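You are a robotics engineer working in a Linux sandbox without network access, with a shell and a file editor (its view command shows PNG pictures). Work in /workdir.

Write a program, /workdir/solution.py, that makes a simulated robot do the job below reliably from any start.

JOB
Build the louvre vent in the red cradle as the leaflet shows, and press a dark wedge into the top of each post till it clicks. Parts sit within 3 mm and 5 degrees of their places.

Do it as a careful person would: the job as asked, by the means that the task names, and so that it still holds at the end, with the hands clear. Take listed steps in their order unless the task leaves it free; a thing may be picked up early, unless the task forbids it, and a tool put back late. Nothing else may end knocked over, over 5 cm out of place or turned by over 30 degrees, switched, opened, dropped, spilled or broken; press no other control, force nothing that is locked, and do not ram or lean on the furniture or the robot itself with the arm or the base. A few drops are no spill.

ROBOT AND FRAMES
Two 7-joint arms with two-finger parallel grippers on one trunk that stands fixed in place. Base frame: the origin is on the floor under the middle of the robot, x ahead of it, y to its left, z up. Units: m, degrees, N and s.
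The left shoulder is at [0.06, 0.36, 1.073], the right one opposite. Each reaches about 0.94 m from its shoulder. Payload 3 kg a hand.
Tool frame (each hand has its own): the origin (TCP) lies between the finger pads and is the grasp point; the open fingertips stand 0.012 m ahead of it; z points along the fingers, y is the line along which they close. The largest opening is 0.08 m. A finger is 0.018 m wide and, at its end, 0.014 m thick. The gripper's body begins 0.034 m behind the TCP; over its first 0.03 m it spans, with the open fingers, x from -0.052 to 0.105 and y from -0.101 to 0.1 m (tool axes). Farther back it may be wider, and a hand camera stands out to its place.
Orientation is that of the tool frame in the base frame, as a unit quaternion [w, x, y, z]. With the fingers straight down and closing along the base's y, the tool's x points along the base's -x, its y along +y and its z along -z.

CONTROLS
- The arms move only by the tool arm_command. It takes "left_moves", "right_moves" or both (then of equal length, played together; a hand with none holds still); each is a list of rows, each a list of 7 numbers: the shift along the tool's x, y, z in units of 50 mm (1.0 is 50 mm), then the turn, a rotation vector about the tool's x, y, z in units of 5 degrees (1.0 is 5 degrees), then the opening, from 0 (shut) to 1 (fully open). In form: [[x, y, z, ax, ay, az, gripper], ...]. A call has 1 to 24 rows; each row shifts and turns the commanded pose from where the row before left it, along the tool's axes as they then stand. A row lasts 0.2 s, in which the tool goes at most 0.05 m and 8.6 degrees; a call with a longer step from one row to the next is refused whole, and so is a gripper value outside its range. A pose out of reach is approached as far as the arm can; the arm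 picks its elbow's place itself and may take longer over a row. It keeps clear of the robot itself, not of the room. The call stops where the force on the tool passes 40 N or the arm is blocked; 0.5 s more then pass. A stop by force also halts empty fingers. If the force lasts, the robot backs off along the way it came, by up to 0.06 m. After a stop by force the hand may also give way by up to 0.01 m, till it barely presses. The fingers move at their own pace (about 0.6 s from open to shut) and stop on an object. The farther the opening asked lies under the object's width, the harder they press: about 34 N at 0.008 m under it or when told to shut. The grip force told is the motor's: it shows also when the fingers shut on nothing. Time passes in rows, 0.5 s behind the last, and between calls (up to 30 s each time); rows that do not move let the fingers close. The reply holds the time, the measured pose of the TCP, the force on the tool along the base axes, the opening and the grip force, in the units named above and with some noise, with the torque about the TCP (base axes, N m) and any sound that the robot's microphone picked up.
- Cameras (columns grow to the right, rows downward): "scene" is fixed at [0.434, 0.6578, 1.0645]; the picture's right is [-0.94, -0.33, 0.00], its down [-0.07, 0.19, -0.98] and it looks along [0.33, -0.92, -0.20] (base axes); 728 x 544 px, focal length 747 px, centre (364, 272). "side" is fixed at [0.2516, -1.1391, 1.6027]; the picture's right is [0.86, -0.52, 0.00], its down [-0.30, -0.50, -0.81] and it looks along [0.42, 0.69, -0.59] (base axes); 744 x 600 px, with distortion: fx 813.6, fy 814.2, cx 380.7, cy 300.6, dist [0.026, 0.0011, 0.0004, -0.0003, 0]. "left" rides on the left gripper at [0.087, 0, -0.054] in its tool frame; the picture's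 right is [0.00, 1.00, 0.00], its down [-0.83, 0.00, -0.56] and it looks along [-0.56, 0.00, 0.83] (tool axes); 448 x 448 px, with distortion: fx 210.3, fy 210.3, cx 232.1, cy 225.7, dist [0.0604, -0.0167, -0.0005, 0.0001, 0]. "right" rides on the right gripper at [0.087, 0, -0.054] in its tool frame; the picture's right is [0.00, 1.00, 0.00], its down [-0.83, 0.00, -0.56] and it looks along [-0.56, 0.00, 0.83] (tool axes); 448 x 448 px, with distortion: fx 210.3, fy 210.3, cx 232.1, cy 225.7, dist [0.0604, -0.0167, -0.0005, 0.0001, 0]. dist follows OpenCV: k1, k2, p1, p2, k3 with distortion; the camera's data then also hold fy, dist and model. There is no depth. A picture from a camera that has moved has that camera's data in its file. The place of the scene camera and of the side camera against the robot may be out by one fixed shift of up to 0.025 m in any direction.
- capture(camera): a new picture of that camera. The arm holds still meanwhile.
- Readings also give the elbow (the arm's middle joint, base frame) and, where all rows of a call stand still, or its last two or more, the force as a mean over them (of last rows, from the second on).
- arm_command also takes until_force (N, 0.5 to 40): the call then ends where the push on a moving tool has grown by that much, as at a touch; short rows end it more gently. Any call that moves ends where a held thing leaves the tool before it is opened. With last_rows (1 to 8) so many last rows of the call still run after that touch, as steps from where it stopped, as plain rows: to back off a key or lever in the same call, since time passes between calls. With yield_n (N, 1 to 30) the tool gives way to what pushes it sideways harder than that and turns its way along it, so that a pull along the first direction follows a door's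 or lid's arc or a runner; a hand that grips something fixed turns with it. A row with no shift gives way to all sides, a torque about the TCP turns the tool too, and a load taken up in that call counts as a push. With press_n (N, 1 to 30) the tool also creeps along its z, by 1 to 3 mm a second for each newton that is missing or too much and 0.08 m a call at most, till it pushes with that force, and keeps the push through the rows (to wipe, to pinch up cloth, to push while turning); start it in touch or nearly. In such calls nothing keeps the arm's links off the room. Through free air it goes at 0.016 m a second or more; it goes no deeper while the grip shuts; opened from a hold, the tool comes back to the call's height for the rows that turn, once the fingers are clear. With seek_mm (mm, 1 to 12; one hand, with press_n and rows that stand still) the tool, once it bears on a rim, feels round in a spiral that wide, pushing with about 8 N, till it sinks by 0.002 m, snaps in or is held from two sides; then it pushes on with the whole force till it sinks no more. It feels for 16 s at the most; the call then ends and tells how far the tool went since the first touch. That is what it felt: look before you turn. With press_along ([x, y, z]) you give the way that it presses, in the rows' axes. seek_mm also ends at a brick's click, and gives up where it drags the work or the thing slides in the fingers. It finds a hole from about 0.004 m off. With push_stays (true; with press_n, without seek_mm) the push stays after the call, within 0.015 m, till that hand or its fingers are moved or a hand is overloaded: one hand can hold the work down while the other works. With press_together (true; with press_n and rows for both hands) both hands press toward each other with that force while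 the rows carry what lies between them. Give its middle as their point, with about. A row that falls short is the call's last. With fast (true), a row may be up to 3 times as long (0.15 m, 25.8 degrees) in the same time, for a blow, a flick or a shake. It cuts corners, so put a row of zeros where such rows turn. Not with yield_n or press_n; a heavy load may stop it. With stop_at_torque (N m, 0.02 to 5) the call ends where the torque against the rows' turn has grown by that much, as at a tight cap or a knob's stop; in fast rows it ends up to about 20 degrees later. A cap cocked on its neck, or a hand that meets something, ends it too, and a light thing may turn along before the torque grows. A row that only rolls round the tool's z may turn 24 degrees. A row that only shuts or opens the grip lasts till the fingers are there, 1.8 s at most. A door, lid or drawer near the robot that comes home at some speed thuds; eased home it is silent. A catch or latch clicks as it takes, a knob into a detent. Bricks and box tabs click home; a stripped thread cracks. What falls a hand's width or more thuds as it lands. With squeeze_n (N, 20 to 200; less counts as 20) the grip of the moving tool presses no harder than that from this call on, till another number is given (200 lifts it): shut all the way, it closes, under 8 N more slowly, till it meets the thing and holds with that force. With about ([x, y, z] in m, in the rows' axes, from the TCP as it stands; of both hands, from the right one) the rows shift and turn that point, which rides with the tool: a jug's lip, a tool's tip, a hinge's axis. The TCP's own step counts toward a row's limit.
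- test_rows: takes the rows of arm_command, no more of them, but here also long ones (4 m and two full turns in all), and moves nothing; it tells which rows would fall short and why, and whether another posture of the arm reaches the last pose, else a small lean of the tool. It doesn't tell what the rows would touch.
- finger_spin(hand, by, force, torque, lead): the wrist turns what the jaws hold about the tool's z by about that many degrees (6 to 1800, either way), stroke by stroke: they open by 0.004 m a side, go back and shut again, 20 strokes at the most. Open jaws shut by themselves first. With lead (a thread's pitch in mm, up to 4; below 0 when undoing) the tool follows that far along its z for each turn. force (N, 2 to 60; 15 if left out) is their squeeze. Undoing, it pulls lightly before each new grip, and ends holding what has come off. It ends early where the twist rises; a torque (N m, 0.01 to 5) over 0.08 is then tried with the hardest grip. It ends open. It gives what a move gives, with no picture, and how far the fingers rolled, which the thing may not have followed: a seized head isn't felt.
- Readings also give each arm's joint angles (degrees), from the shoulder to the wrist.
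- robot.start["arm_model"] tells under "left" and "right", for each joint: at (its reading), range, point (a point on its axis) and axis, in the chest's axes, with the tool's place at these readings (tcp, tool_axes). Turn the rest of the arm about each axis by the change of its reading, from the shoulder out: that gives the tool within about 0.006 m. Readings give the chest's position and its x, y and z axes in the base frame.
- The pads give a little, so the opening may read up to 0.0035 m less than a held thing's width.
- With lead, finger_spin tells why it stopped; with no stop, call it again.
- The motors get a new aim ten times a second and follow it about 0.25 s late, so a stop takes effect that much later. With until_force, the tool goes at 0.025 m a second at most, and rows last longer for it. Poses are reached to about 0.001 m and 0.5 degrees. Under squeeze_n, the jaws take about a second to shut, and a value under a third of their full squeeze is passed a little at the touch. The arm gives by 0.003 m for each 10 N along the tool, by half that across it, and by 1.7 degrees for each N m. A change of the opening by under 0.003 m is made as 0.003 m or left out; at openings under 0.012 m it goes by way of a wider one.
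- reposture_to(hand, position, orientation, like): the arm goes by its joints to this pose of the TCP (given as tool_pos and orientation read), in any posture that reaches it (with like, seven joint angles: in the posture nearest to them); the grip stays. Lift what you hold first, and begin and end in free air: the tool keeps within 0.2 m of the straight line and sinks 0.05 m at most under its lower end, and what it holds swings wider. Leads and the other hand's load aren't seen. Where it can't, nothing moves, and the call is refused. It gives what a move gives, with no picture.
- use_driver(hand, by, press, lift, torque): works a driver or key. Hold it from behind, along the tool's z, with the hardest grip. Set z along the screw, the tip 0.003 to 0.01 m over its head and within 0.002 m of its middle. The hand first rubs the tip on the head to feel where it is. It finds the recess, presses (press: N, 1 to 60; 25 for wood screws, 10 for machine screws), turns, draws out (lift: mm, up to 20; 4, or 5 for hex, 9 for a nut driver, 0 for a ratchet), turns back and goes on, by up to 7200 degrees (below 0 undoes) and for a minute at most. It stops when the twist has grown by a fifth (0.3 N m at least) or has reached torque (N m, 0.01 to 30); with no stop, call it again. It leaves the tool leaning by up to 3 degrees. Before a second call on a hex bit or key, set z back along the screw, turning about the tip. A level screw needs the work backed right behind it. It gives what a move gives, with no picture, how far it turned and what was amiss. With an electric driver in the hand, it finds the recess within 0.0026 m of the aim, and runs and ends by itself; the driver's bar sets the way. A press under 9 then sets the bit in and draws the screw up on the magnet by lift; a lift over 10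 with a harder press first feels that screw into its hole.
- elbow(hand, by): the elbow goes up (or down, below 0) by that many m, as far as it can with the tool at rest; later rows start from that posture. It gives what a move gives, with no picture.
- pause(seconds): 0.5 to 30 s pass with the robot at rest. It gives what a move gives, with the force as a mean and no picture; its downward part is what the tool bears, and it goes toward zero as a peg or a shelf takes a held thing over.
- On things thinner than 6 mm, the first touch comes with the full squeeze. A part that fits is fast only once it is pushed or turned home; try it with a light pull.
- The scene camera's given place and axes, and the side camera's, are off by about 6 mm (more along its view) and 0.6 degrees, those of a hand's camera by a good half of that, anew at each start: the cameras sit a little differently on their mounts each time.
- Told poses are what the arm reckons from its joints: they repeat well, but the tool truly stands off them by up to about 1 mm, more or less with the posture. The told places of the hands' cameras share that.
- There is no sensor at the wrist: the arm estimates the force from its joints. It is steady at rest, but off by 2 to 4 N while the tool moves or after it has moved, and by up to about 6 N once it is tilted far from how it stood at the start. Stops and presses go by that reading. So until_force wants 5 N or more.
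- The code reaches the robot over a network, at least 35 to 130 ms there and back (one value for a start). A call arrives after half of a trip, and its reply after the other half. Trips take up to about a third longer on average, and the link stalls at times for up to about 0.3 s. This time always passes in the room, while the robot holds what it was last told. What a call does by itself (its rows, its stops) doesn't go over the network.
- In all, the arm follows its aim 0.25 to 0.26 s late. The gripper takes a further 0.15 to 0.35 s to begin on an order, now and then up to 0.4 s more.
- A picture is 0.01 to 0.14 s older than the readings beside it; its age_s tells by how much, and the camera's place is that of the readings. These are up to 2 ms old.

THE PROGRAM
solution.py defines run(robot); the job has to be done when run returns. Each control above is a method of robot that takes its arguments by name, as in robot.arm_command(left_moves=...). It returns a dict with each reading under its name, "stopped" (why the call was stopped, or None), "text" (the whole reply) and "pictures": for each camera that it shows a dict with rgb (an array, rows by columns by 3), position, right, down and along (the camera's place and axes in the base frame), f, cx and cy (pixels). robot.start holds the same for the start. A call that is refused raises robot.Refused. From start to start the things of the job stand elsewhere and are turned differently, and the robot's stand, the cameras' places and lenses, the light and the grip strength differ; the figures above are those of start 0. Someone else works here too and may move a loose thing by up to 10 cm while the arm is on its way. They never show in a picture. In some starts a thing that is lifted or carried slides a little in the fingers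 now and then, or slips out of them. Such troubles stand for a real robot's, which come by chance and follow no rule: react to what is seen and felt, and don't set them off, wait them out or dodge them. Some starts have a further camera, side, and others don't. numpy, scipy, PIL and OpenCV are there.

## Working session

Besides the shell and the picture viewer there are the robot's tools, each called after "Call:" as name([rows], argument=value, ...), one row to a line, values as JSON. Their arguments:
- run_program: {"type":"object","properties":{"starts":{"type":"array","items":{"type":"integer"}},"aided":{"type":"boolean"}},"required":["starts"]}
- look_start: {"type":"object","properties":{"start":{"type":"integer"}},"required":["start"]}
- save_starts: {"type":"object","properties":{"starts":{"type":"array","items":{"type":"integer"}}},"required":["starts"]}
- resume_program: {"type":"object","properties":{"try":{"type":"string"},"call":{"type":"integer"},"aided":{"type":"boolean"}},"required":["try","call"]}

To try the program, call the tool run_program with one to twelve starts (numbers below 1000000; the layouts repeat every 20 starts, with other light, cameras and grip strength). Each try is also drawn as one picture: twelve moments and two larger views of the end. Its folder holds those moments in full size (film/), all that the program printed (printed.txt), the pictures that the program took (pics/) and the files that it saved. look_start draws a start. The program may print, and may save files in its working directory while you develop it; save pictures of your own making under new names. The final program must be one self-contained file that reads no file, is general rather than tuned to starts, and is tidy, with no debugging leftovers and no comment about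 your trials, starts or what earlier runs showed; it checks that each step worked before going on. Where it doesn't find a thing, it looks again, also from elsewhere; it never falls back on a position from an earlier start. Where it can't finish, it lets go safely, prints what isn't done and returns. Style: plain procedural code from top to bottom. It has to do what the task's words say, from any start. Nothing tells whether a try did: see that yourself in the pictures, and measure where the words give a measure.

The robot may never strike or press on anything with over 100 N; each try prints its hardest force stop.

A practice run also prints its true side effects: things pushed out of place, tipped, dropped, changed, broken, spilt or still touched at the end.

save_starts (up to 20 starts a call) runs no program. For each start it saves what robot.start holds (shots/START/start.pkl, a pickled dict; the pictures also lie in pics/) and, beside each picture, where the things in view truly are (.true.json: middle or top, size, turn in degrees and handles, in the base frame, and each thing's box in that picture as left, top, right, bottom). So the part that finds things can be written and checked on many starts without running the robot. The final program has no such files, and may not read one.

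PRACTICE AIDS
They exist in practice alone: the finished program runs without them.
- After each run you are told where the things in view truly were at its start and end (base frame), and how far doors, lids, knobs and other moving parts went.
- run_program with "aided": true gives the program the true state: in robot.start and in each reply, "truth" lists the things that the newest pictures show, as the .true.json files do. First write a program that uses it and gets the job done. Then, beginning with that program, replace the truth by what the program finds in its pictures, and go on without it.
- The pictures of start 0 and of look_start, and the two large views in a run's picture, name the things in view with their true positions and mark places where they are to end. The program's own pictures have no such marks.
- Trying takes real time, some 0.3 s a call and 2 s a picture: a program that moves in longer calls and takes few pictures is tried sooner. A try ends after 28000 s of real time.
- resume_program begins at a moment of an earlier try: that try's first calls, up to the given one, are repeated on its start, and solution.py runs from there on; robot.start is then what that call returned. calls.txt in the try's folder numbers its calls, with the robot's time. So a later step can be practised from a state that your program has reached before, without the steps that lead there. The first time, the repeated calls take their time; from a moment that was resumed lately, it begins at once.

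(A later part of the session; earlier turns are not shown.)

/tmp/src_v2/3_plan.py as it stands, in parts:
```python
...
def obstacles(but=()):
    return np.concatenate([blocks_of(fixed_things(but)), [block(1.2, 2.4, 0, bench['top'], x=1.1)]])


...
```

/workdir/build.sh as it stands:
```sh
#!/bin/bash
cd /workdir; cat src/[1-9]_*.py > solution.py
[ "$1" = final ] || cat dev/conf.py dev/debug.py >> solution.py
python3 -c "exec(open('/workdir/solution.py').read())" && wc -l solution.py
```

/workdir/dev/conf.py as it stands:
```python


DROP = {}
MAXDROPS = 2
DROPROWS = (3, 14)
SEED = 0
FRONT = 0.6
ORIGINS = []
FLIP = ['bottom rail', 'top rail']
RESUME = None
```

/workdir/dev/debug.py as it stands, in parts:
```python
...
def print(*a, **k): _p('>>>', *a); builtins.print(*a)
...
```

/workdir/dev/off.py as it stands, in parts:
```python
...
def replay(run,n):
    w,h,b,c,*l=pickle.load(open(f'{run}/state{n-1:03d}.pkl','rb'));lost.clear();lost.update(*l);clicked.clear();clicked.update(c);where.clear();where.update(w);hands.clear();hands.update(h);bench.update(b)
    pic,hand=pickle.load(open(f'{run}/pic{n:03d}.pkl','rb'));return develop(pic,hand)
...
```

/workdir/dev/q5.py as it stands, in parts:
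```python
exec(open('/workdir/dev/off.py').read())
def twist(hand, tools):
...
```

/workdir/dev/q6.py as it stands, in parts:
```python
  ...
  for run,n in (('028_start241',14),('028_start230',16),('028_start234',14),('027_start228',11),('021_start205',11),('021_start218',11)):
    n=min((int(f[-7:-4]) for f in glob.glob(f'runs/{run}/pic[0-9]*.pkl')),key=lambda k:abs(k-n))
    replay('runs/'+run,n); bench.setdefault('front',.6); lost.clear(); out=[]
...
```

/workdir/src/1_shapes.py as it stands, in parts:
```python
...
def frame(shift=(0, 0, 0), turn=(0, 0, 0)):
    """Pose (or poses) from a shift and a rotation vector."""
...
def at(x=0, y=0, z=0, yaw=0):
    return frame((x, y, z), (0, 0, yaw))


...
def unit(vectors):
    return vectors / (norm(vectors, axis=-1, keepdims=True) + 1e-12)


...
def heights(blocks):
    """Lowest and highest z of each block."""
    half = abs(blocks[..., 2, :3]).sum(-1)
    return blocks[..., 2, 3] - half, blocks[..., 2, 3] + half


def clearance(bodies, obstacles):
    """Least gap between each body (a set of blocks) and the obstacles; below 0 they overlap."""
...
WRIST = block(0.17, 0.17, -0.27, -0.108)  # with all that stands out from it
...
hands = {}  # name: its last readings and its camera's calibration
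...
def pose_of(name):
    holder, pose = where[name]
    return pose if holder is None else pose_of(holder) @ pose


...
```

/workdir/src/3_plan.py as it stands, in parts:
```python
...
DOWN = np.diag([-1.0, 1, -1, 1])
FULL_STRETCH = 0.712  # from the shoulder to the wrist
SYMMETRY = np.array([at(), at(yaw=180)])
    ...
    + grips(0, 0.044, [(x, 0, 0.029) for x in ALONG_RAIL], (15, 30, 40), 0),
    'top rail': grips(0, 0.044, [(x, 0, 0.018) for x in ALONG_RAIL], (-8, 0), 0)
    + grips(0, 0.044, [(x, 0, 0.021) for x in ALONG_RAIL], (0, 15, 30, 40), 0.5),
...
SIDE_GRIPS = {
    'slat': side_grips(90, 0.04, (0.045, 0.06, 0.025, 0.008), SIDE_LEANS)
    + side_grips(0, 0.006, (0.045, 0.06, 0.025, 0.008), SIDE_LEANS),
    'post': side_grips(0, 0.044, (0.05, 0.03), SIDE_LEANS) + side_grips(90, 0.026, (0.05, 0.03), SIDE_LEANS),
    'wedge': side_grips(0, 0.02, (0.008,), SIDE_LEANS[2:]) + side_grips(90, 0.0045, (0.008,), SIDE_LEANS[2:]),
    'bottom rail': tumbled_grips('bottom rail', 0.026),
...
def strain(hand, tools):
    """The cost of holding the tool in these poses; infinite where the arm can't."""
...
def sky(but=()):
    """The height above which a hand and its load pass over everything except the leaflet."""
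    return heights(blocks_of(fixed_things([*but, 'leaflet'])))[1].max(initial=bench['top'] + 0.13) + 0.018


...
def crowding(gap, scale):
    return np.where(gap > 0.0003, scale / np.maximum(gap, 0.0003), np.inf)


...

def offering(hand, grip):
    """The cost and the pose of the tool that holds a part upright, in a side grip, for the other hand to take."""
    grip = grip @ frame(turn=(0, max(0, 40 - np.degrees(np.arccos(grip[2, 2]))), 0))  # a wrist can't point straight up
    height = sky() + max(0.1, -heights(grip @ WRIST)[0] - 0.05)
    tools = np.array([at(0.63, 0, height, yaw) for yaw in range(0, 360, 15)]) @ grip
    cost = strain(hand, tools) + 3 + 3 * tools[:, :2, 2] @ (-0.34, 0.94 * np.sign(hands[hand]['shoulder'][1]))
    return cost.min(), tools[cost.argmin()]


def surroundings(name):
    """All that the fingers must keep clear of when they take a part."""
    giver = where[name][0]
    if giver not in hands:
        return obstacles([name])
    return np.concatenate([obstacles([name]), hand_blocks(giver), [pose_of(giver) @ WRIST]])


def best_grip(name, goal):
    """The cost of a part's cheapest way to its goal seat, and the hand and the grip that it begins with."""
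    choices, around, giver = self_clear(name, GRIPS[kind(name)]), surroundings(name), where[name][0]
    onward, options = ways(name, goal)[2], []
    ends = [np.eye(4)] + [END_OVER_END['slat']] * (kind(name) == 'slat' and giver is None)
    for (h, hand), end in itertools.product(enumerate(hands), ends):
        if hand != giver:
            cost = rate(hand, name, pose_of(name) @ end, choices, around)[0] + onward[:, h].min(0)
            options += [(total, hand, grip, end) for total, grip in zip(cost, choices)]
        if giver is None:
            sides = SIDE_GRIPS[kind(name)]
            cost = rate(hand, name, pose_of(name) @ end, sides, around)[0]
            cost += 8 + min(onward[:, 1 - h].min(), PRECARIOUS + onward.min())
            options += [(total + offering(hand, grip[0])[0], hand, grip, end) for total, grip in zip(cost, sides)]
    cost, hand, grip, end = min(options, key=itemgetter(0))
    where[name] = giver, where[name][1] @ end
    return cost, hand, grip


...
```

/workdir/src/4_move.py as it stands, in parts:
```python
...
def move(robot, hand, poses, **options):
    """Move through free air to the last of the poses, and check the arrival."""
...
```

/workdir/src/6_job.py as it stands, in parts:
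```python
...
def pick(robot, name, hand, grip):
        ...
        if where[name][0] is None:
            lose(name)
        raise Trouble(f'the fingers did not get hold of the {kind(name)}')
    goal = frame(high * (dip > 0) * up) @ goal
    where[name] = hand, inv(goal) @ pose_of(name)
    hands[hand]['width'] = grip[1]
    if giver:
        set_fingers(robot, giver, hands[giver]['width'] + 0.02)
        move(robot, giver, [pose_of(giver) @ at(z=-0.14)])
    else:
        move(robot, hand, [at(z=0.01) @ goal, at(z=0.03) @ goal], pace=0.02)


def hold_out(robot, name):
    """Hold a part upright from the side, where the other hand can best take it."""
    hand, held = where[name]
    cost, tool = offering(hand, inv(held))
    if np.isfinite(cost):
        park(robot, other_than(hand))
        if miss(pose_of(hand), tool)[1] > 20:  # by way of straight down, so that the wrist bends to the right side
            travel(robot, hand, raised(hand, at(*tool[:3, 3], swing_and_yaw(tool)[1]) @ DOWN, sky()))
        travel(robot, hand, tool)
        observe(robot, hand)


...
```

View /workdir/runs/029_start261/film.png

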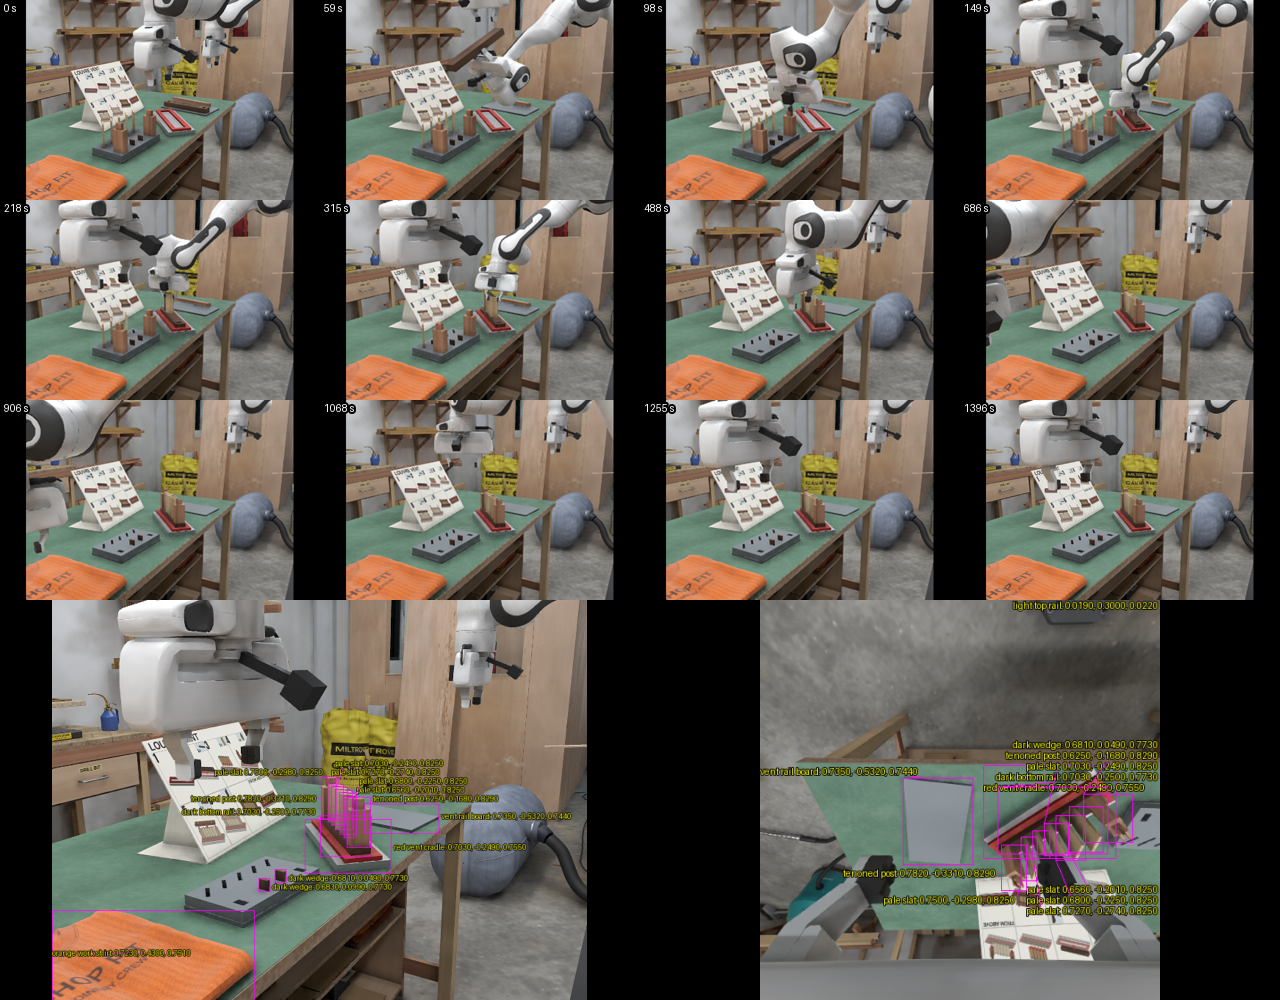

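```bash
cd /workdir; cp -r src bak/src_029; python3 - <<'E'
p='src/3_plan.py'; s=open(p).read()
a=s.index('def offering'); b=s.index('def surroundings')
s=s[:a]+'''def retreat(tools):
    """The two poses by which a hand draws back from a part that it has handed over, without sinking far."""
    back = tools @ at(z=-0.03)
    return back, frame(-0.14 * unit(np.minimum(tools[..., :3, 2], (1, 1, 0)))) @ back


def offering(hand, grip, around, ceiling):
    """The cost and the pose of the tool that holds a part upright, in a side grip, for the other hand to take."""
    grip = grip @ frame(turn=(0, max(0, 40 - np.degrees(np.arccos(grip[2, 2]))), 0))  # a wrist can't point straight up
    height = ceiling + max(0.1, -heights(grip @ WRIST)[0] - 0.05)
    places = np.repeat([(0.63, 0, height), (0.56, 0, height)], 24, 0)
    tools = frame(places, np.arange(48)[:, None] * (0, 0, 15)) @ grip
    way = np.stack([tools, *retreat(tools)], 1)
    cost = strain(hand, way).max(1) + 3 + 3 * tools[:, :2, 2] @ (-0.34, 0.94 * np.sign(hands[hand]['shoulder'][1]))
    cost += 20 * (0.63 - places[:, 0]) + crowding(clearance(way @ WRIST, around), 0.01)
    return cost.min(), tools[cost.argmin()]


'''+s[b:]
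s=s.replace("offering(hand, grip[0])[0], hand, grip, end) for total, grip in zip(cost, sides)]","offering(hand, grip[0], around)[0], hand, grip, end)\n                        for total, grip in zip(cost, sides) if np.isfinite(total)]")
s=s.replace("def offering(hand, grip, around, ceiling)","def offering(hand, grip, around)").replace("height = ceiling + max","height = sky() + max")
open(p,'w').write(s)
p='src/6_job.py'; s=open(p).read()
s=s.replace("move(robot, giver, [pose_of(giver) @ at(z=-0.14)])","move(robot, giver, retreat(pose_of(giver)))")
s=s.replace("offering(hand, inv(held))","offering(hand, inv(held), obstacles())")
open(p,'w').write(s)
E
awk 'length>120' src/*; cat dev/q5.py | head -30
cat > dev/q7.py <<'E'
exec(open('/workdir/dev/off.py').read())
old={}; 
def old_off(hand,grip):
    grip = grip @ frame(turn=(0, max(0, 40 - np.degrees(np.arccos(grip[2, 2]))), 0))
    height = sky() + max(0.1, -heights(grip @ WRIST)[0] - 0.05)
    tools = np.array([at(0.63, 0, height, yaw) for yaw in range(0, 360, 15)]) @ grip
    cost = strain(hand, tools) + 3 + 3 * tools[:, :2, 2] @ (-0.34, 0.94 * np.sign(hands[hand]['shoulder'][1]))
    return cost.min(), tools[cost.argmin()]
for run,n in (('029_start261',180),('029_start270',236),('029_start270',17)):
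    n=min((int(f[-7:-4]) for f in glob.glob(f'runs/{run}/pic[0-9]*.pkl')),key=lambda k:abs(k-n))
    replay('runs/'+run,n); print(run,n,sky())
    for k,idx in (('top rail',[-1,-6]),('post',range(0,22,2)),('wedge',range(0,18,4))):
      for i in idx:
        g=SIDE_GRIPS[k][i][0]
        print(k,'%.2f'%g[2,2],end=' ')
        for h in hands:
            c0,T0=old_off(h,g); c,T=offering(h,g,obstacles(['top rail']))
            print('| %s %.1f %.1f'%(h,c0,c),np.round(T[:3,3],2),np.round(T0[:2,2],1),np.round(T[:2,2],1),end=' ')
        print()
E
python3 dev/q7.py
```

```text
exec(open('/workdir/dev/off.py').read())
def twist(hand, tools):
    z = tools[..., :3, 2]
    line = tools[..., :3, 3] - 0.207 * z - hands[hand]['shoulder']
    forearm = line
    for _ in range(3):
        offset = unit(forearm - z * dot(forearm, z))
        stretch = norm(line - 0.088 * offset, axis=-1, keepdims=True)
        ahead = unit(line - 0.088 * offset)
        droop = np.arccos(np.clip((stretch ** 2 + 0.0476) / (0.7856 * stretch), -1, 1)) + 0.211
        forearm = ahead * np.cos(droop) - unit((0, 0, 1) - ahead * ahead[..., 2:]) * np.sin(droop)
    side=unit(np.cross(forearm,(0,0,1)))
    return np.degrees(np.arctan2(dot(z,side),dot(z,np.cross(forearm,side))))[...,0]
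if __name__=='__main__':
  seen=set()
  for f in sorted(glob.glob('runs/0[12]*/state*.pkl')):
    w,h,*_=pickle.load(open(f,'rb'))
    for a in h:
        if 'joints' not in h[a]: continue
        q=h[a]['joints']; hands[a]=h[a]; T=w[a][1]
        if abs(q[4])>85 and (f[:17],round(q[4]/5)) not in seen:
            seen.add((f[:17],round(q[4]/5))); print(f[5:-4],a,np.round(q),np.round(T[:3,2],2),'model q5 %.0f'%twist(a,T),np.round(posture(a,T),1))
  replay('runs/021_start208',189)
  for k in SIDE_GRIPS:
    for a in hands:
        R=[(twist(a,T),c) for g in SIDE_GRIPS[k] for c,T in [offering(a,g[0])]]
        print(k,a,sorted(set((int(abs(t)),round(float(c))) if np.isfinite(c) else (0,-1) for t,c in R)))
029_start261 180 0.9070972476924222
top rail 0.77 | left 1.3 1.5 [ 0.64 -0.04  1.12] [ 0.2 -0.6] [ 0.2 -0.6] | right 1.3 2.1 [0.66 0.02 1.12] [0.2 0.6] [0.6 0.3] 
top rail 0.97 | left 1.3 1.5 [0.62 0.04 1.12] [ 0.2 -0.6] [ 0.2 -0.6] | right 1.3 2.2 [ 0.6  -0.03  1.12] [0.2 0.6] [0.5 0.5] 
post -0.71 | left 1.0 1.2 [0.63 0.02 1.07] [ 0.2 -0.7] [ 0.2 -0.7] | right 1.0 1.2 [ 0.63 -0.02  1.07] [0.2 0.7] [0.2 0.7] 
post -0.26 | left 0.3 0.5 [0.63 0.01 1.06] [ 0.2 -0.9] [ 0.2 -0.9] | right 0.3 0.5 [ 0.63 -0.01  1.06] [0.2 0.9] [0.2 0.9] 
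post 0.26 | left 0.3 0.5 [0.63 0.01 1.05] [ 0.2 -0.9] [ 0.2 -0.9] | right 0.3 0.6 [ 0.63 -0.01  1.05] [0.2 0.9] [0.2 0.9] 
post -0.26 | left 0.1 0.3 [0.63 0.01 1.06] [ 0.2 -0.9] [ 0.2 -0.9] | right 0.1 0.3 [ 0.63 -0.01  1.06] [0.2 0.9] [0.2 0.9] 
post 0.26 | left 0.1 0.3 [0.63 0.01 1.05] [ 0.2 -0.9] [ 0.2 -0.9] | right 0.1 0.4 [ 0.62 -0.01  1.05] [0.2 0.9] [0.5 0.8] 
post 0.71 | left 0.9 1.1 [0.63 0.02 1.11] [ 0.2 -0.7] [ 0.2 -0.7] | right 0.9 1.8 [ 0.62 -0.01  1.11] [0.2 0.7] [0.5 0.5] 
post -0.50 | left 0.5 0.7 [0.63 0.02 1.07] [ 0.2 -0.8] [ 0.2 -0.8] | right 0.5 0.7 [ 0.63 -0.02  1.07] [0.2 0.8] [0.2 0.8] 
post -0.00 | left 0.2 0.4 [0.63 0.01 1.06] [ 0.3 -1. ] [ 0.3 -1. ] | right 0.2 0.4 [ 0.63 -0.01  1.06] [0.3 1. ] [0.3 1. ] 
post 0.50 | left 0.6 0.8 [0.63 0.02 1.07] [ 0.2 -0.8] [ 0.2 -0.8] | right 0.6 3.0 [ 0.61 -0.    1.07] [0.2 0.8] [0.8 0.2] 
post -0.00 | left 0.0 0.2 [0.63 0.01 1.06] [ 0.3 -1. ] [ 0.3 -1. ] | right 0.0 0.2 [ 0.63 -0.01  1.06] [0.3 1. ] [0.3 1. ] 
post 0.50 | left 0.4 0.6 [0.63 0.02 1.07] [ 0.2 -0.8] [ 0.2 -0.8] | right 0.4 1.7 [ 0.61 -0.    1.07] [0.2 0.8] [0.8 0.2] 
wedge -0.26 | left 0.3 0.5 [0.63 0.01 1.02] [ 0.2 -0.9] [ 0.2 -0.9] | right 0.3 0.5 [ 0.63 -0.01  1.02] [0.2 0.9] [0.2 0.9] 
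wedge -0.26 | left 0.1 0.3 [0.63 0.01 1.02] [ 0.2 -0.9] [ 0.2 -0.9] | right 0.1 0.3 [ 0.63 -0.01  1.02] [0.2 0.9] [0.2 0.9] 
wedge 0.71 | left 0.9 1.1 [0.63 0.02 1.11] [ 0.2 -0.7] [ 0.2 -0.7] | right 0.9 1.8 [ 0.62 -0.01  1.11] [0.2 0.7] [0.5 0.5] 
wedge 0.50 | left 0.6 0.8 [0.63 0.02 1.07] [ 0.2 -0.8] [ 0.2 -0.8] | right 0.6 3.0 [ 0.61 -0.    1.07] [0.2 0.8] [0.8 0.2] 
wedge 0.50 | left 0.4 0.6 [0.63 0.02 1.07] [ 0.2 -0.8] [ 0.2 -0.8] | right 0.4 1.7 [ 0.61 -0.    1.07] [0.2 0.8] [0.8 0.2] 
029_start270 237 0.9072574251806271
top rail 0.77 | left 1.3 1.5 [ 0.64 -0.04  1.12] [ 0.2 -0.6] [ 0.2 -0.6] | right 1.3 1.5 [0.65 0.03 1.12] [0.2 0.6] [0.3 0.6] 
top rail 0.97 | left 1.3 1.5 [0.62 0.04 1.12] [ 0.2 -0.6] [ 0.2 -0.6] | right 1.3 1.6 [ 0.61 -0.03  1.12] [0.2 0.6] [0.3 0.6] 
post -0.71 | left 1.0 1.2 [0.63 0.02 1.07] [ 0.2 -0.7] [ 0.2 -0.7] | right 1.0 1.2 [ 0.63 -0.02  1.07] [0.2 0.7] [0.2 0.7] 
post -0.26 | left 0.3 0.5 [0.63 0.01 1.06] [ 0.2 -0.9] [ 0.2 -0.9] | right 0.3 0.5 [ 0.63 -0.01  1.06] [0.2 0.9] [0.2 0.9] 
post 0.26 | left 0.3 0.5 [0.63 0.01 1.05] [ 0.2 -0.9] [ 0.2 -0.9] | right 0.3 0.6 [ 0.62 -0.01  1.05] [0.2 0.9] [0.5 0.8] 
post -0.26 | left 0.1 0.3 [0.63 0.01 1.06] [ 0.2 -0.9] [ 0.2 -0.9] | right 0.1 0.3 [ 0.63 -0.01  1.06] [0.2 0.9] [0.2 0.9] 
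post 0.26 | left 0.1 0.3 [0.63 0.01 1.05] [ 0.2 -0.9] [ 0.2 -0.9] | right 0.1 0.4 [ 0.62 -0.01  1.05] [0.2 0.9] [0.5 0.8] 
post 0.71 | left 0.9 1.1 [0.63 0.02 1.11] [ 0.2 -0.7] [ 0.2 -0.7] | right 0.9 1.1 [ 0.62 -0.01  1.11] [0.2 0.7] [0.4 0.6] 
post -0.50 | left 0.5 0.7 [0.63 0.02 1.07] [ 0.2 -0.8] [ 0.2 -0.8] | right 0.5 0.7 [ 0.63 -0.02  1.07] [0.2 0.8] [0.2 0.8] 
post -0.00 | left 0.2 0.4 [0.63 0.01 1.06] [ 0.3 -1. ] [ 0.3 -1. ] | right 0.2 0.4 [ 0.63 -0.01  1.06] [0.3 1. ] [0.3 1. ] 
post 0.50 | left 0.6 0.8 [0.63 0.02 1.07] [ 0.2 -0.8] [ 0.2 -0.8] | right 0.6 0.9 [ 0.62 -0.01  1.07] [0.2 0.8] [0.4 0.7] 
post -0.00 | left 0.0 0.2 [0.63 0.01 1.06] [ 0.3 -1. ] [ 0.3 -1. ] | right 0.0 0.2 [ 0.63 -0.01  1.06] [0.3 1. ] [0.3 1. ] 
post 0.50 | left 0.4 0.6 [0.63 0.02 1.07] [ 0.2 -0.8] [ 0.2 -0.8] | right 0.4 0.6 [ 0.62 -0.01  1.07] [0.2 0.8] [0.4 0.8] 
wedge -0.26 | left 0.3 0.5 [0.63 0.01 1.02] [ 0.2 -0.9] [ 0.2 -0.9] | right 0.3 0.5 [ 0.63 -0.01  1.02] [0.2 0.9] [0.2 0.9] 
wedge -0.26 | left 0.1 0.3 [0.63 0.01 1.02] [ 0.2 -0.9] [ 0.2 -0.9] | right 0.1 0.3 [ 0.63 -0.01  1.02] [0.2 0.9] [0.2 0.9] 
wedge 0.71 | left 0.9 1.1 [0.63 0.02 1.11] [ 0.2 -0.7] [ 0.2 -0.7] | right 0.9 1.1 [ 0.62 -0.01  1.11] [0.2 0.7] [0.4 0.6] 
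wedge 0.50 | left 0.6 0.8 [0.63 0.02 1.07] [ 0.2 -0.8] [ 0.2 -0.8] | right 0.6 0.9 [ 0.62 -0.01  1.07] [0.2 0.8] [0.4 0.7] 
wedge 0.50 | left 0.4 0.6 [0.63 0.02 1.07] [ 0.2 -0.8] [ 0.2 -0.8] | right 0.4 0.6 [ 0.62 -0.01  1.07] [0.2 0.8] [0.4 0.8] 
029_start270 18 0.8895251992861687
top rail 0.77 | left 1.3 2.2 [ 0.66 -0.02  1.1 ] [ 0.2 -0.6] [ 0.6 -0.3] | right 1.3 1.5 [0.64 0.04 1.1 ] [0.2 0.6] [0.2 0.6] 
top rail 0.97 | left 1.3 1.6 [0.61 0.03 1.1 ] [ 0.2 -0.6] [ 0.3 -0.6] | right 1.3 1.5 [ 0.62 -0.04  1.1 ] [0.2 0.6] [0.2 0.6] 
post -0.71 | left 1.0 1.2 [0.63 0.02 1.06] [ 0.2 -0.7] [ 0.2 -0.7] | right 1.0 1.2 [ 0.63 -0.02  1.06] [0.2 0.7] [0.2 0.7] 
post -0.26 | left 0.3 0.5 [0.63 0.01 1.04] [ 0.2 -0.9] [ 0.2 -0.9] | right 0.3 0.5 [ 0.63 -0.01  1.04] [0.2 0.9] [0.2 0.9] 
post 0.26 | left 0.3 0.5 [0.63 0.01 1.04] [ 0.2 -0.9] [ 0.2 -0.9] | right 0.3 0.5 [ 0.63 -0.01  1.04] [0.2 0.9] [0.2 0.9] 
post -0.26 | left 0.1 0.3 [0.63 0.01 1.04] [ 0.2 -0.9] [ 0.2 -0.9] | right 0.1 0.3 [ 0.63 -0.01  1.04] [0.2 0.9] [0.2 0.9] 
post 0.26 | left 0.1 0.3 [0.63 0.01 1.04] [ 0.2 -0.9] [ 0.2 -0.9] | right 0.1 0.3 [ 0.63 -0.01  1.04] [0.2 0.9] [0.2 0.9] 
post 0.71 | left 0.9 1.2 [0.62 0.01 1.09] [ 0.2 -0.7] [ 0.4 -0.6] | right 0.9 1.1 [ 0.63 -0.02  1.09] [0.2 0.7] [0.2 0.7] 
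post -0.50 | left 0.5 0.7 [0.63 0.02 1.05] [ 0.2 -0.8] [ 0.2 -0.8] | right 0.5 0.7 [ 0.63 -0.02  1.05] [0.2 0.8] [0.2 0.8] 
post -0.00 | left 0.2 0.4 [0.63 0.01 1.04] [ 0.3 -1. ] [ 0.3 -1. ] | right 0.2 0.4 [ 0.63 -0.01  1.04] [0.3 1. ] [0.3 1. ] 
post 0.50 | left 0.6 0.9 [0.63 0.02 1.05] [ 0.2 -0.8] [ 0.2 -0.8] | right 0.6 0.8 [ 0.63 -0.02  1.05] [0.2 0.8] [0.2 0.8] 
post -0.00 | left 0.0 0.2 [0.63 0.01 1.04] [ 0.3 -1. ] [ 0.3 -1. ] | right 0.0 0.2 [ 0.63 -0.01  1.04] [0.3 1. ] [0.3 1. ] 
post 0.50 | left 0.4 0.7 [0.62 0.01 1.05] [ 0.2 -0.8] [ 0.4 -0.8] | right 0.4 0.6 [ 0.63 -0.02  1.05] [0.2 0.8] [0.2 0.8] 
wedge -0.26 | left 0.3 0.5 [0.63 0.01 1.  ] [ 0.2 -0.9] [ 0.2 -0.9] | right 0.3 0.5 [ 0.63 -0.01  1.  ] [0.2 0.9] [0.2 0.9] 
wedge -0.26 | left 0.1 0.3 [0.63 0.01 1.  ] [ 0.2 -0.9] [ 0.2 -0.9] | right 0.1 0.3 [ 0.63 -0.01  1.  ] [0.2 0.9] [0.2 0.9] 
wedge 0.71 | left 0.9 1.2 [0.62 0.01 1.09] [ 0.2 -0.7] [ 0.4 -0.6] | right 0.9 1.1 [ 0.63 -0.02  1.09] [0.2 0.7] [0.2 0.7] 
wedge 0.50 | left 0.6 0.9 [0.63 0.02 1.05] [ 0.2 -0.8] [ 0.2 -0.8] | right 0.6 0.8 [ 0.63 -0.02  1.05] [0.2 0.8] [0.2 0.8] 
wedge 0.50 | left 0.4 0.7 [0.62 0.01 1.05] [ 0.2 -0.8] [ 0.4 -0.8] | right 0.4 0.6 [ 0.63 -0.02  1.05] [0.2 0.8] [0.2 0.8] 
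```

```bash
cd /workdir; python3 - <<'E'
p='src/3_plan.py'; s=open(p).read()
s=s.replace('''    places = np.repeat([(0.63, 0, height), (0.56, 0, height)], 24, 0)
    tools = frame(places, np.arange(48)[:, None] * (0, 0, 15)) @ grip
''','''    tools = frame((0.63, 0, height), np.arange(24)[:, None] * (0, 0, 15)) @ grip
''').replace("cost += 20 * (0.63 - places[:, 0]) + crowding(","cost += crowding(")
open(p,'w').write(s)
E
sed -i "s/^FLIP = .*/FLIP = ['top rail']/" dev/conf.py; sed -n '/^def retreat/,/^def best_seat/p' src/3_plan.py; ./build.sh
```

```text
def retreat(tools):
    """The two poses by which a hand draws back from a part that it has handed over, without sinking far."""
    back = tools @ at(z=-0.03)
    return back, frame(-0.14 * unit(np.minimum(tools[..., :3, 2], (1, 1, 0)))) @ back


def offering(hand, grip, around):
    """The cost and the pose of the tool that holds a part upright, in a side grip, for the other hand to take."""
    grip = grip @ frame(turn=(0, max(0, 40 - np.degrees(np.arccos(grip[2, 2]))), 0))  # a wrist can't point straight up
    height = sky() + max(0.1, -heights(grip @ WRIST)[0] - 0.05)
    tools = frame((0.63, 0, height), np.arange(24)[:, None] * (0, 0, 15)) @ grip
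    way = np.stack([tools, *retreat(tools)], 1)
    cost = strain(hand, way).max(1) + 3 + 3 * tools[:, :2, 2] @ (-0.34, 0.94 * np.sign(hands[hand]['shoulder'][1]))
    cost += crowding(clearance(way @ WRIST, around), 0.01)
    return cost.min(), tools[cost.argmin()]


def surroundings(name):
    """All that the fingers must keep clear of when they take a part."""
    giver = where[name][0]
    if giver not in hands:
        return obstacles([name])
    return np.concatenate([obstacles([name]), hand_blocks(giver), [pose_of(giver) @ WRIST]])


def best_grip(name, goal):
    """The cost of a part's cheapest way to its goal seat, and the hand and the grip that it begins with."""
    choices, around, giver = self_clear(name, GRIPS[kind(name)]), surroundings(name), where[name][0]
    onward, options = ways(name, goal)[2], []
    ends = [np.eye(4)] + [END_OVER_END['slat']] * (kind(name) == 'slat' and giver is None)
    for (h, hand), end in itertools.product(enumerate(hands), ends):
        if hand != giver:
            cost = rate(hand, name, pose_of(name) @ end, choices, around)[0] + onward[:, h].min(0)
            options += [(total, hand, grip, end) for total, grip in zip(cost, choices)]
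        if giver is None:
            sides = SIDE_GRIPS[kind(name)]
            cost = rate(hand, name, pose_of(name) @ end, sides, around)[0]
            cost += 8 + min(onward[:, 1 - h].min(), PRECARIOUS + onward.min())
            options += [(total + offering(hand, grip[0], around)[0], hand, grip, end)
                        for total, grip in zip(cost, sides) if np.isfinite(total)]
    cost, hand, grip, end = min(options, key=itemgetter(0))
    where[name] = giver, where[name][1] @ end
    return cost, hand, grip


def best_seat(name, goal):
1729 solution.py
```

Call:
run_program(starts=[281,272,273,277])

```text
start 281: the program ran to its end; ended at 710 s after 285 calls; force stops 0; side effects: none; picture: runs/030_start281/film.png
truly, at the start (base frame, m): red vent cradle middle [0.703, -0.249, 0.755], turned 134.0 degrees; dark bottom rail middle [0.741, -0.49, 0.762], turned -7.0 degrees; light top rail middle [0.769, -0.62, 0.759], turned 162.0 degrees; pale slat middle [0.765, 0.159, 0.804], turned -47.0 degrees; pale slat middle [0.763, 0.115, 0.804], turned -47.0 degrees; pale slat middle [0.762, 0.072, 0.804], turned -47.0 degrees; pale slat middle [0.76, 0.028, 0.804], turned -47.0 degrees; pale slat middle [0.758, -0.016, 0.804], turned -47.0 degrees; tenoned post middle [0.685, 0.164, 0.812], turned -92.0 degrees; tenoned post middle [0.678, -0.016, 0.812], turned -92.0 degrees; dark wedge middle [0.683, 0.099, 0.773], turned -92.0 degrees; dark wedge middle [0.681, 0.049, 0.773], turned -92.0 degrees; slat rack middle [0.722, 0.073, 0.754], turned -92.0 degrees; orange work shirt middle [0.723, 0.43, 0.751], its own corners (two of the hem, then the upper outer ends) [[0.88, 0.475, 0.748], [0.881, 0.383, 0.75], [0.778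, 0.33, 0.75], [0.778, 0.53, 0.75]], the middle of its top edge [0.906, 0.43, 0.742], 29% lying open; vent rail board middle [0.735, -0.532, 0.744], turned -97.0 degrees
truly, at the end (base frame, m): red vent cradle middle [0.703, -0.249, 0.755], turned 134.0 degrees; dark bottom rail middle [0.703, -0.249, 0.773], turned -46.0 degrees; light top rail middle [0.703, -0.249, 0.876], turned -46.0 degrees; pale slat middle [0.656, -0.2, 0.825], turned -1.0 degrees; pale slat middle [0.679, -0.225, 0.825], turned -1.0 degrees; pale slat middle [0.727, -0.274, 0.825], turned 179.0 degrees; pale slat middle [0.703, -0.249, 0.825], turned 179.0 degrees; pale slat middle [0.75, -0.298, 0.825], turned -1.0 degrees; tenoned post middle [0.782, -0.331, 0.829], turned -46.0 degrees; tenoned post middle [0.625, -0.168, 0.829], turned 134.0 degrees; dark wedge middle [0.625, -0.168, 0.892], turned -46.0 degrees; dark wedge middle [0.782, -0.331, 0.892], turned 134.0 degrees; orange work shirt middle [0.723, 0.43, 0.751], its own corners (two of the hem, then the upper outer ends) [[0.88, 0.475, 0.748], [0.881, 0.383, 0.75], [0.778, 0.33, 0.75], [0.778, 0.53, 0.75]], the middle of its top edge [0.906, 0.43, 0.742], 29% lying open; vent rail board middle [0.735, -0.532, 0.744], turned -97.0 degrees
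the right arm fell short
the top rail does not go into its seat
the top rail does not go into its seat
The vent is built.

start 272: the program ran to its end; ended at 531 s after 244 calls; force stops 0; side effects: none; picture: runs/030_start272/film.png
truly, at the start (base frame, m): red vent cradle middle [0.737, -0.221, 0.755], turned 60.0 degrees; dark bottom rail middle [0.739, -0.516, 0.762], turned 22.0 degrees; light top rail middle [0.77, -0.594, 0.759], turned 22.0 degrees; pale slat middle [0.76, 0.163, 0.804], turned -45.0 degrees; pale slat middle [0.76, 0.119, 0.804], turned -45.0 degrees; pale slat middle [0.76, 0.075, 0.804], turned -45.0 degrees; pale slat middle [0.76, 0.031, 0.804], turned -45.0 degrees; pale slat middle [0.76, -0.013, 0.804], turned -45.0 degrees; tenoned post middle [0.567, 0.137, 0.753], turned -17.0 degrees; tenoned post middle [0.566, 0.042, 0.753], turned -17.0 degrees; dark wedge middle [0.68, 0.1, 0.773], turned -90.0 degrees; dark wedge middle [0.68, 0.05, 0.773], turned -90.0 degrees; slat rack middle [0.72, 0.075, 0.754], turned -90.0 degrees; orange work shirt middle [0.723, 0.43, 0.751], its own corners (two of the hem, then the upper outer ends) [[0.88, 0.475, 0.748], [0.881, 0.383, 0.75], [0.778, 0.33, 0.75], [0.778, 0.53, 0.75]], the middle of its top edge [0.906, 0.43, 0.742], 29% lying open
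truly, at the end (base frame, m): red vent cradle middle [0.736, -0.221, 0.755], turned 60.0 degrees; dark bottom rail middle [0.736, -0.222, 0.773], turned 59.0 degrees; light top rail middle [0.736, -0.222, 0.876], turned 60.0 degrees; pale slat middle [0.771, -0.163, 0.825], turned -76.0 degrees; pale slat middle [0.753, -0.192, 0.825], turned -76.0 degrees; pale slat middle [0.736, -0.222, 0.825], turned -76.0 degrees; pale slat middle [0.719, -0.251, 0.825], turned -76.0 degrees; pale slat middle [0.701, -0.28, 0.825], turned -76.0 degrees; tenoned post middle [0.679, -0.319, 0.829], turned 59.0 degrees; tenoned post middle [0.794, -0.124, 0.829], turned -120.0 degrees; dark wedge middle [0.679, -0.319, 0.892], turned -121.0 degrees; dark wedge middle [0.794, -0.124, 0.892], turned -120.0 degrees; orange work shirt middle [0.723, 0.43, 0.751], its own corners (two of the hem, then the upper outer ends) [[0.88, 0.475, 0.748], [0.881, 0.383, 0.75], [0.778, 0.33, 0.75], [0.778, 0.53, 0.75]], the middle of its top edge [0.906, 0.43, 0.742], 29% lying open
no arm can bring the top rail to its seat
The vent is built.

start 273: the program ran to its end; ended at 787 s after 329 calls; force stops 0; side effects: none; picture: runs/030_start273/film.png
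truly, at the start (base frame, m): red vent cradle middle [0.732, -0.148, 0.755], turned 22.0 degrees; dark bottom rail middle [0.832, -0.417, 0.762], turned 179.0 degrees; light top rail middle [0.765, -0.536, 0.757], turned -14.0 degrees; pale slat middle [0.769, 0.26, 0.804], turned -42.0 degrees; pale slat middle [0.771, 0.216, 0.804], turned -42.0 degrees; pale slat middle [0.773, 0.172, 0.804], turned -42.0 degrees; pale slat middle [0.776, 0.128, 0.804], turned -42.0 degrees; pale slat middle [0.778, 0.084, 0.804], turned -42.0 degrees; tenoned post middle [0.577, 0.241, 0.753], turned 36.0 degrees; tenoned post middle [0.698, 0.078, 0.812], turned -87.0 degrees; dark wedge middle [0.692, 0.193, 0.773], turned -87.0 degrees; dark wedge middle [0.695, 0.143, 0.773], turned -87.0 degrees; slat rack middle [0.734, 0.17, 0.754], turned -87.0 degrees
truly, at the end (base frame, m): red vent cradle middle [0.732, -0.148, 0.755], turned 22.0 degrees; dark bottom rail middle [0.732, -0.149, 0.773], turned -158.0 degrees; light top rail middle [0.732, -0.149, 0.876], turned 22.0 degrees; pale slat middle [0.795, -0.123, 0.825], turned -113.0 degrees; pale slat middle [0.732, -0.149, 0.825], turned 67.0 degrees; pale slat middle [0.7, -0.161, 0.825], turned 67.0 degrees; pale slat middle [0.668, -0.174, 0.825], turned 67.0 degrees; pale slat middle [0.763, -0.136, 0.825], turned -113.0 degrees; tenoned post middle [0.837, -0.107, 0.829], turned 21.0 degrees; tenoned post middle [0.627, -0.19, 0.829], turned -158.0 degrees; dark wedge middle [0.627, -0.19, 0.892], turned 22.0 degrees; dark wedge middle [0.837, -0.107, 0.892], turned -159.0 degrees; orange work shirt middle [0.723, 0.53, 0.751], its own corners (two of the hem, then the upper outer ends) [[0.881, 0.575,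 0.748], [0.881, 0.483, 0.75], [0.778, 0.43, 0.75], [0.778, 0.63, 0.75]], the middle of its top edge [0.906, 0.53, 0.742], 29% lying open; vent rail board middle [0.759, -0.442, 0.744], turned -98.0 degrees
truly, parts that move: brown spares carton left bottom flap turns from 90 (shut) to 0 (open) degrees: 0 at the start, 0 to 0 on the way, 0 at the end; brown spares carton front bottom flap turns from 90 (shut) to 0 (open) degrees: 0 at the start, 0 to 0 on the way, 0 at the end
the left arm fell short
the top rail does not go into its seat
the top rail does not go into its seat
the wedge has slipped out of the fingers
The vent is built.

start 277: the program ran to its end; ended at 744 s after 325 calls; force stops 0; side effects: none; picture: runs/030_start277/film.png
truly, at the start (base frame, m): red vent cradle middle [0.756, -0.121, 0.755], turned 102.0 degrees; dark bottom rail middle [0.814, -0.422, 0.762], turned -18.0 degrees; light top rail middle [0.741, -0.474, 0.759], turned 163.0 degrees; pale slat middle [0.774, 0.292, 0.804], turned -48.0 degrees; pale slat middle [0.772, 0.248, 0.804], turned -48.0 degrees; pale slat middle [0.77, 0.204, 0.804], turned -48.0 degrees; pale slat middle [0.768, 0.16, 0.804], turned -48.0 degrees; pale slat middle [0.765, 0.116, 0.804], turned -48.0 degrees; tenoned post middle [0.587, 0.303, 0.753], turned 26.0 degrees; tenoned post middle [0.685, 0.119, 0.812], turned -93.0 degrees; dark wedge middle [0.691, 0.233, 0.773], turned -93.0 degrees; dark wedge middle [0.689, 0.184, 0.773], turned -93.0 degrees; slat rack middle [0.73, 0.206, 0.754], turned -93.0 degrees; vent rail board middle [0.801, -0.462, 0.744], turned -108.0 degrees
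truly, at the end (base frame, m): red vent cradle middle [0.756, -0.121, 0.755], turned 102.0 degrees; dark bottom rail middle [0.756, -0.121, 0.773], turned 102.0 degrees; light top rail middle [0.756, -0.121, 0.876], turned 102.0 degrees; pale slat middle [0.763, -0.154, 0.825], turned -33.0 degrees; pale slat middle [0.77, -0.187, 0.825], turned -33.0 degrees; pale slat middle [0.742, -0.054, 0.825], turned -33.0 degrees; pale slat middle [0.756, -0.121, 0.825], turned -33.0 degrees; pale slat middle [0.749, -0.088, 0.825], turned -33.0 degrees; tenoned post middle [0.78, -0.231, 0.829], turned 102.0 degrees; tenoned post middle [0.733, -0.01, 0.829], turned -78.0 degrees; dark wedge middle [0.733, -0.01, 0.892], turned -78.0 degrees; dark wedge middle [0.78, -0.231, 0.892], turned -78.0 degrees; orange work shirt middle [0.723, 0.58, 0.751], its own corners (two of the hem, then the upper outer ends) [[0.88, 0.626, 0.748], [0.88, 0.534, 0.75], [0.778, 0.48, 0.75], [0.778, 0.681, 0.75]], the middle of its top edge [0.906, 0.58, 0.742], 29% lying open
the slat has slipped out of the fingers
the top rail has slipped out of the fingers
The vent is built.
```

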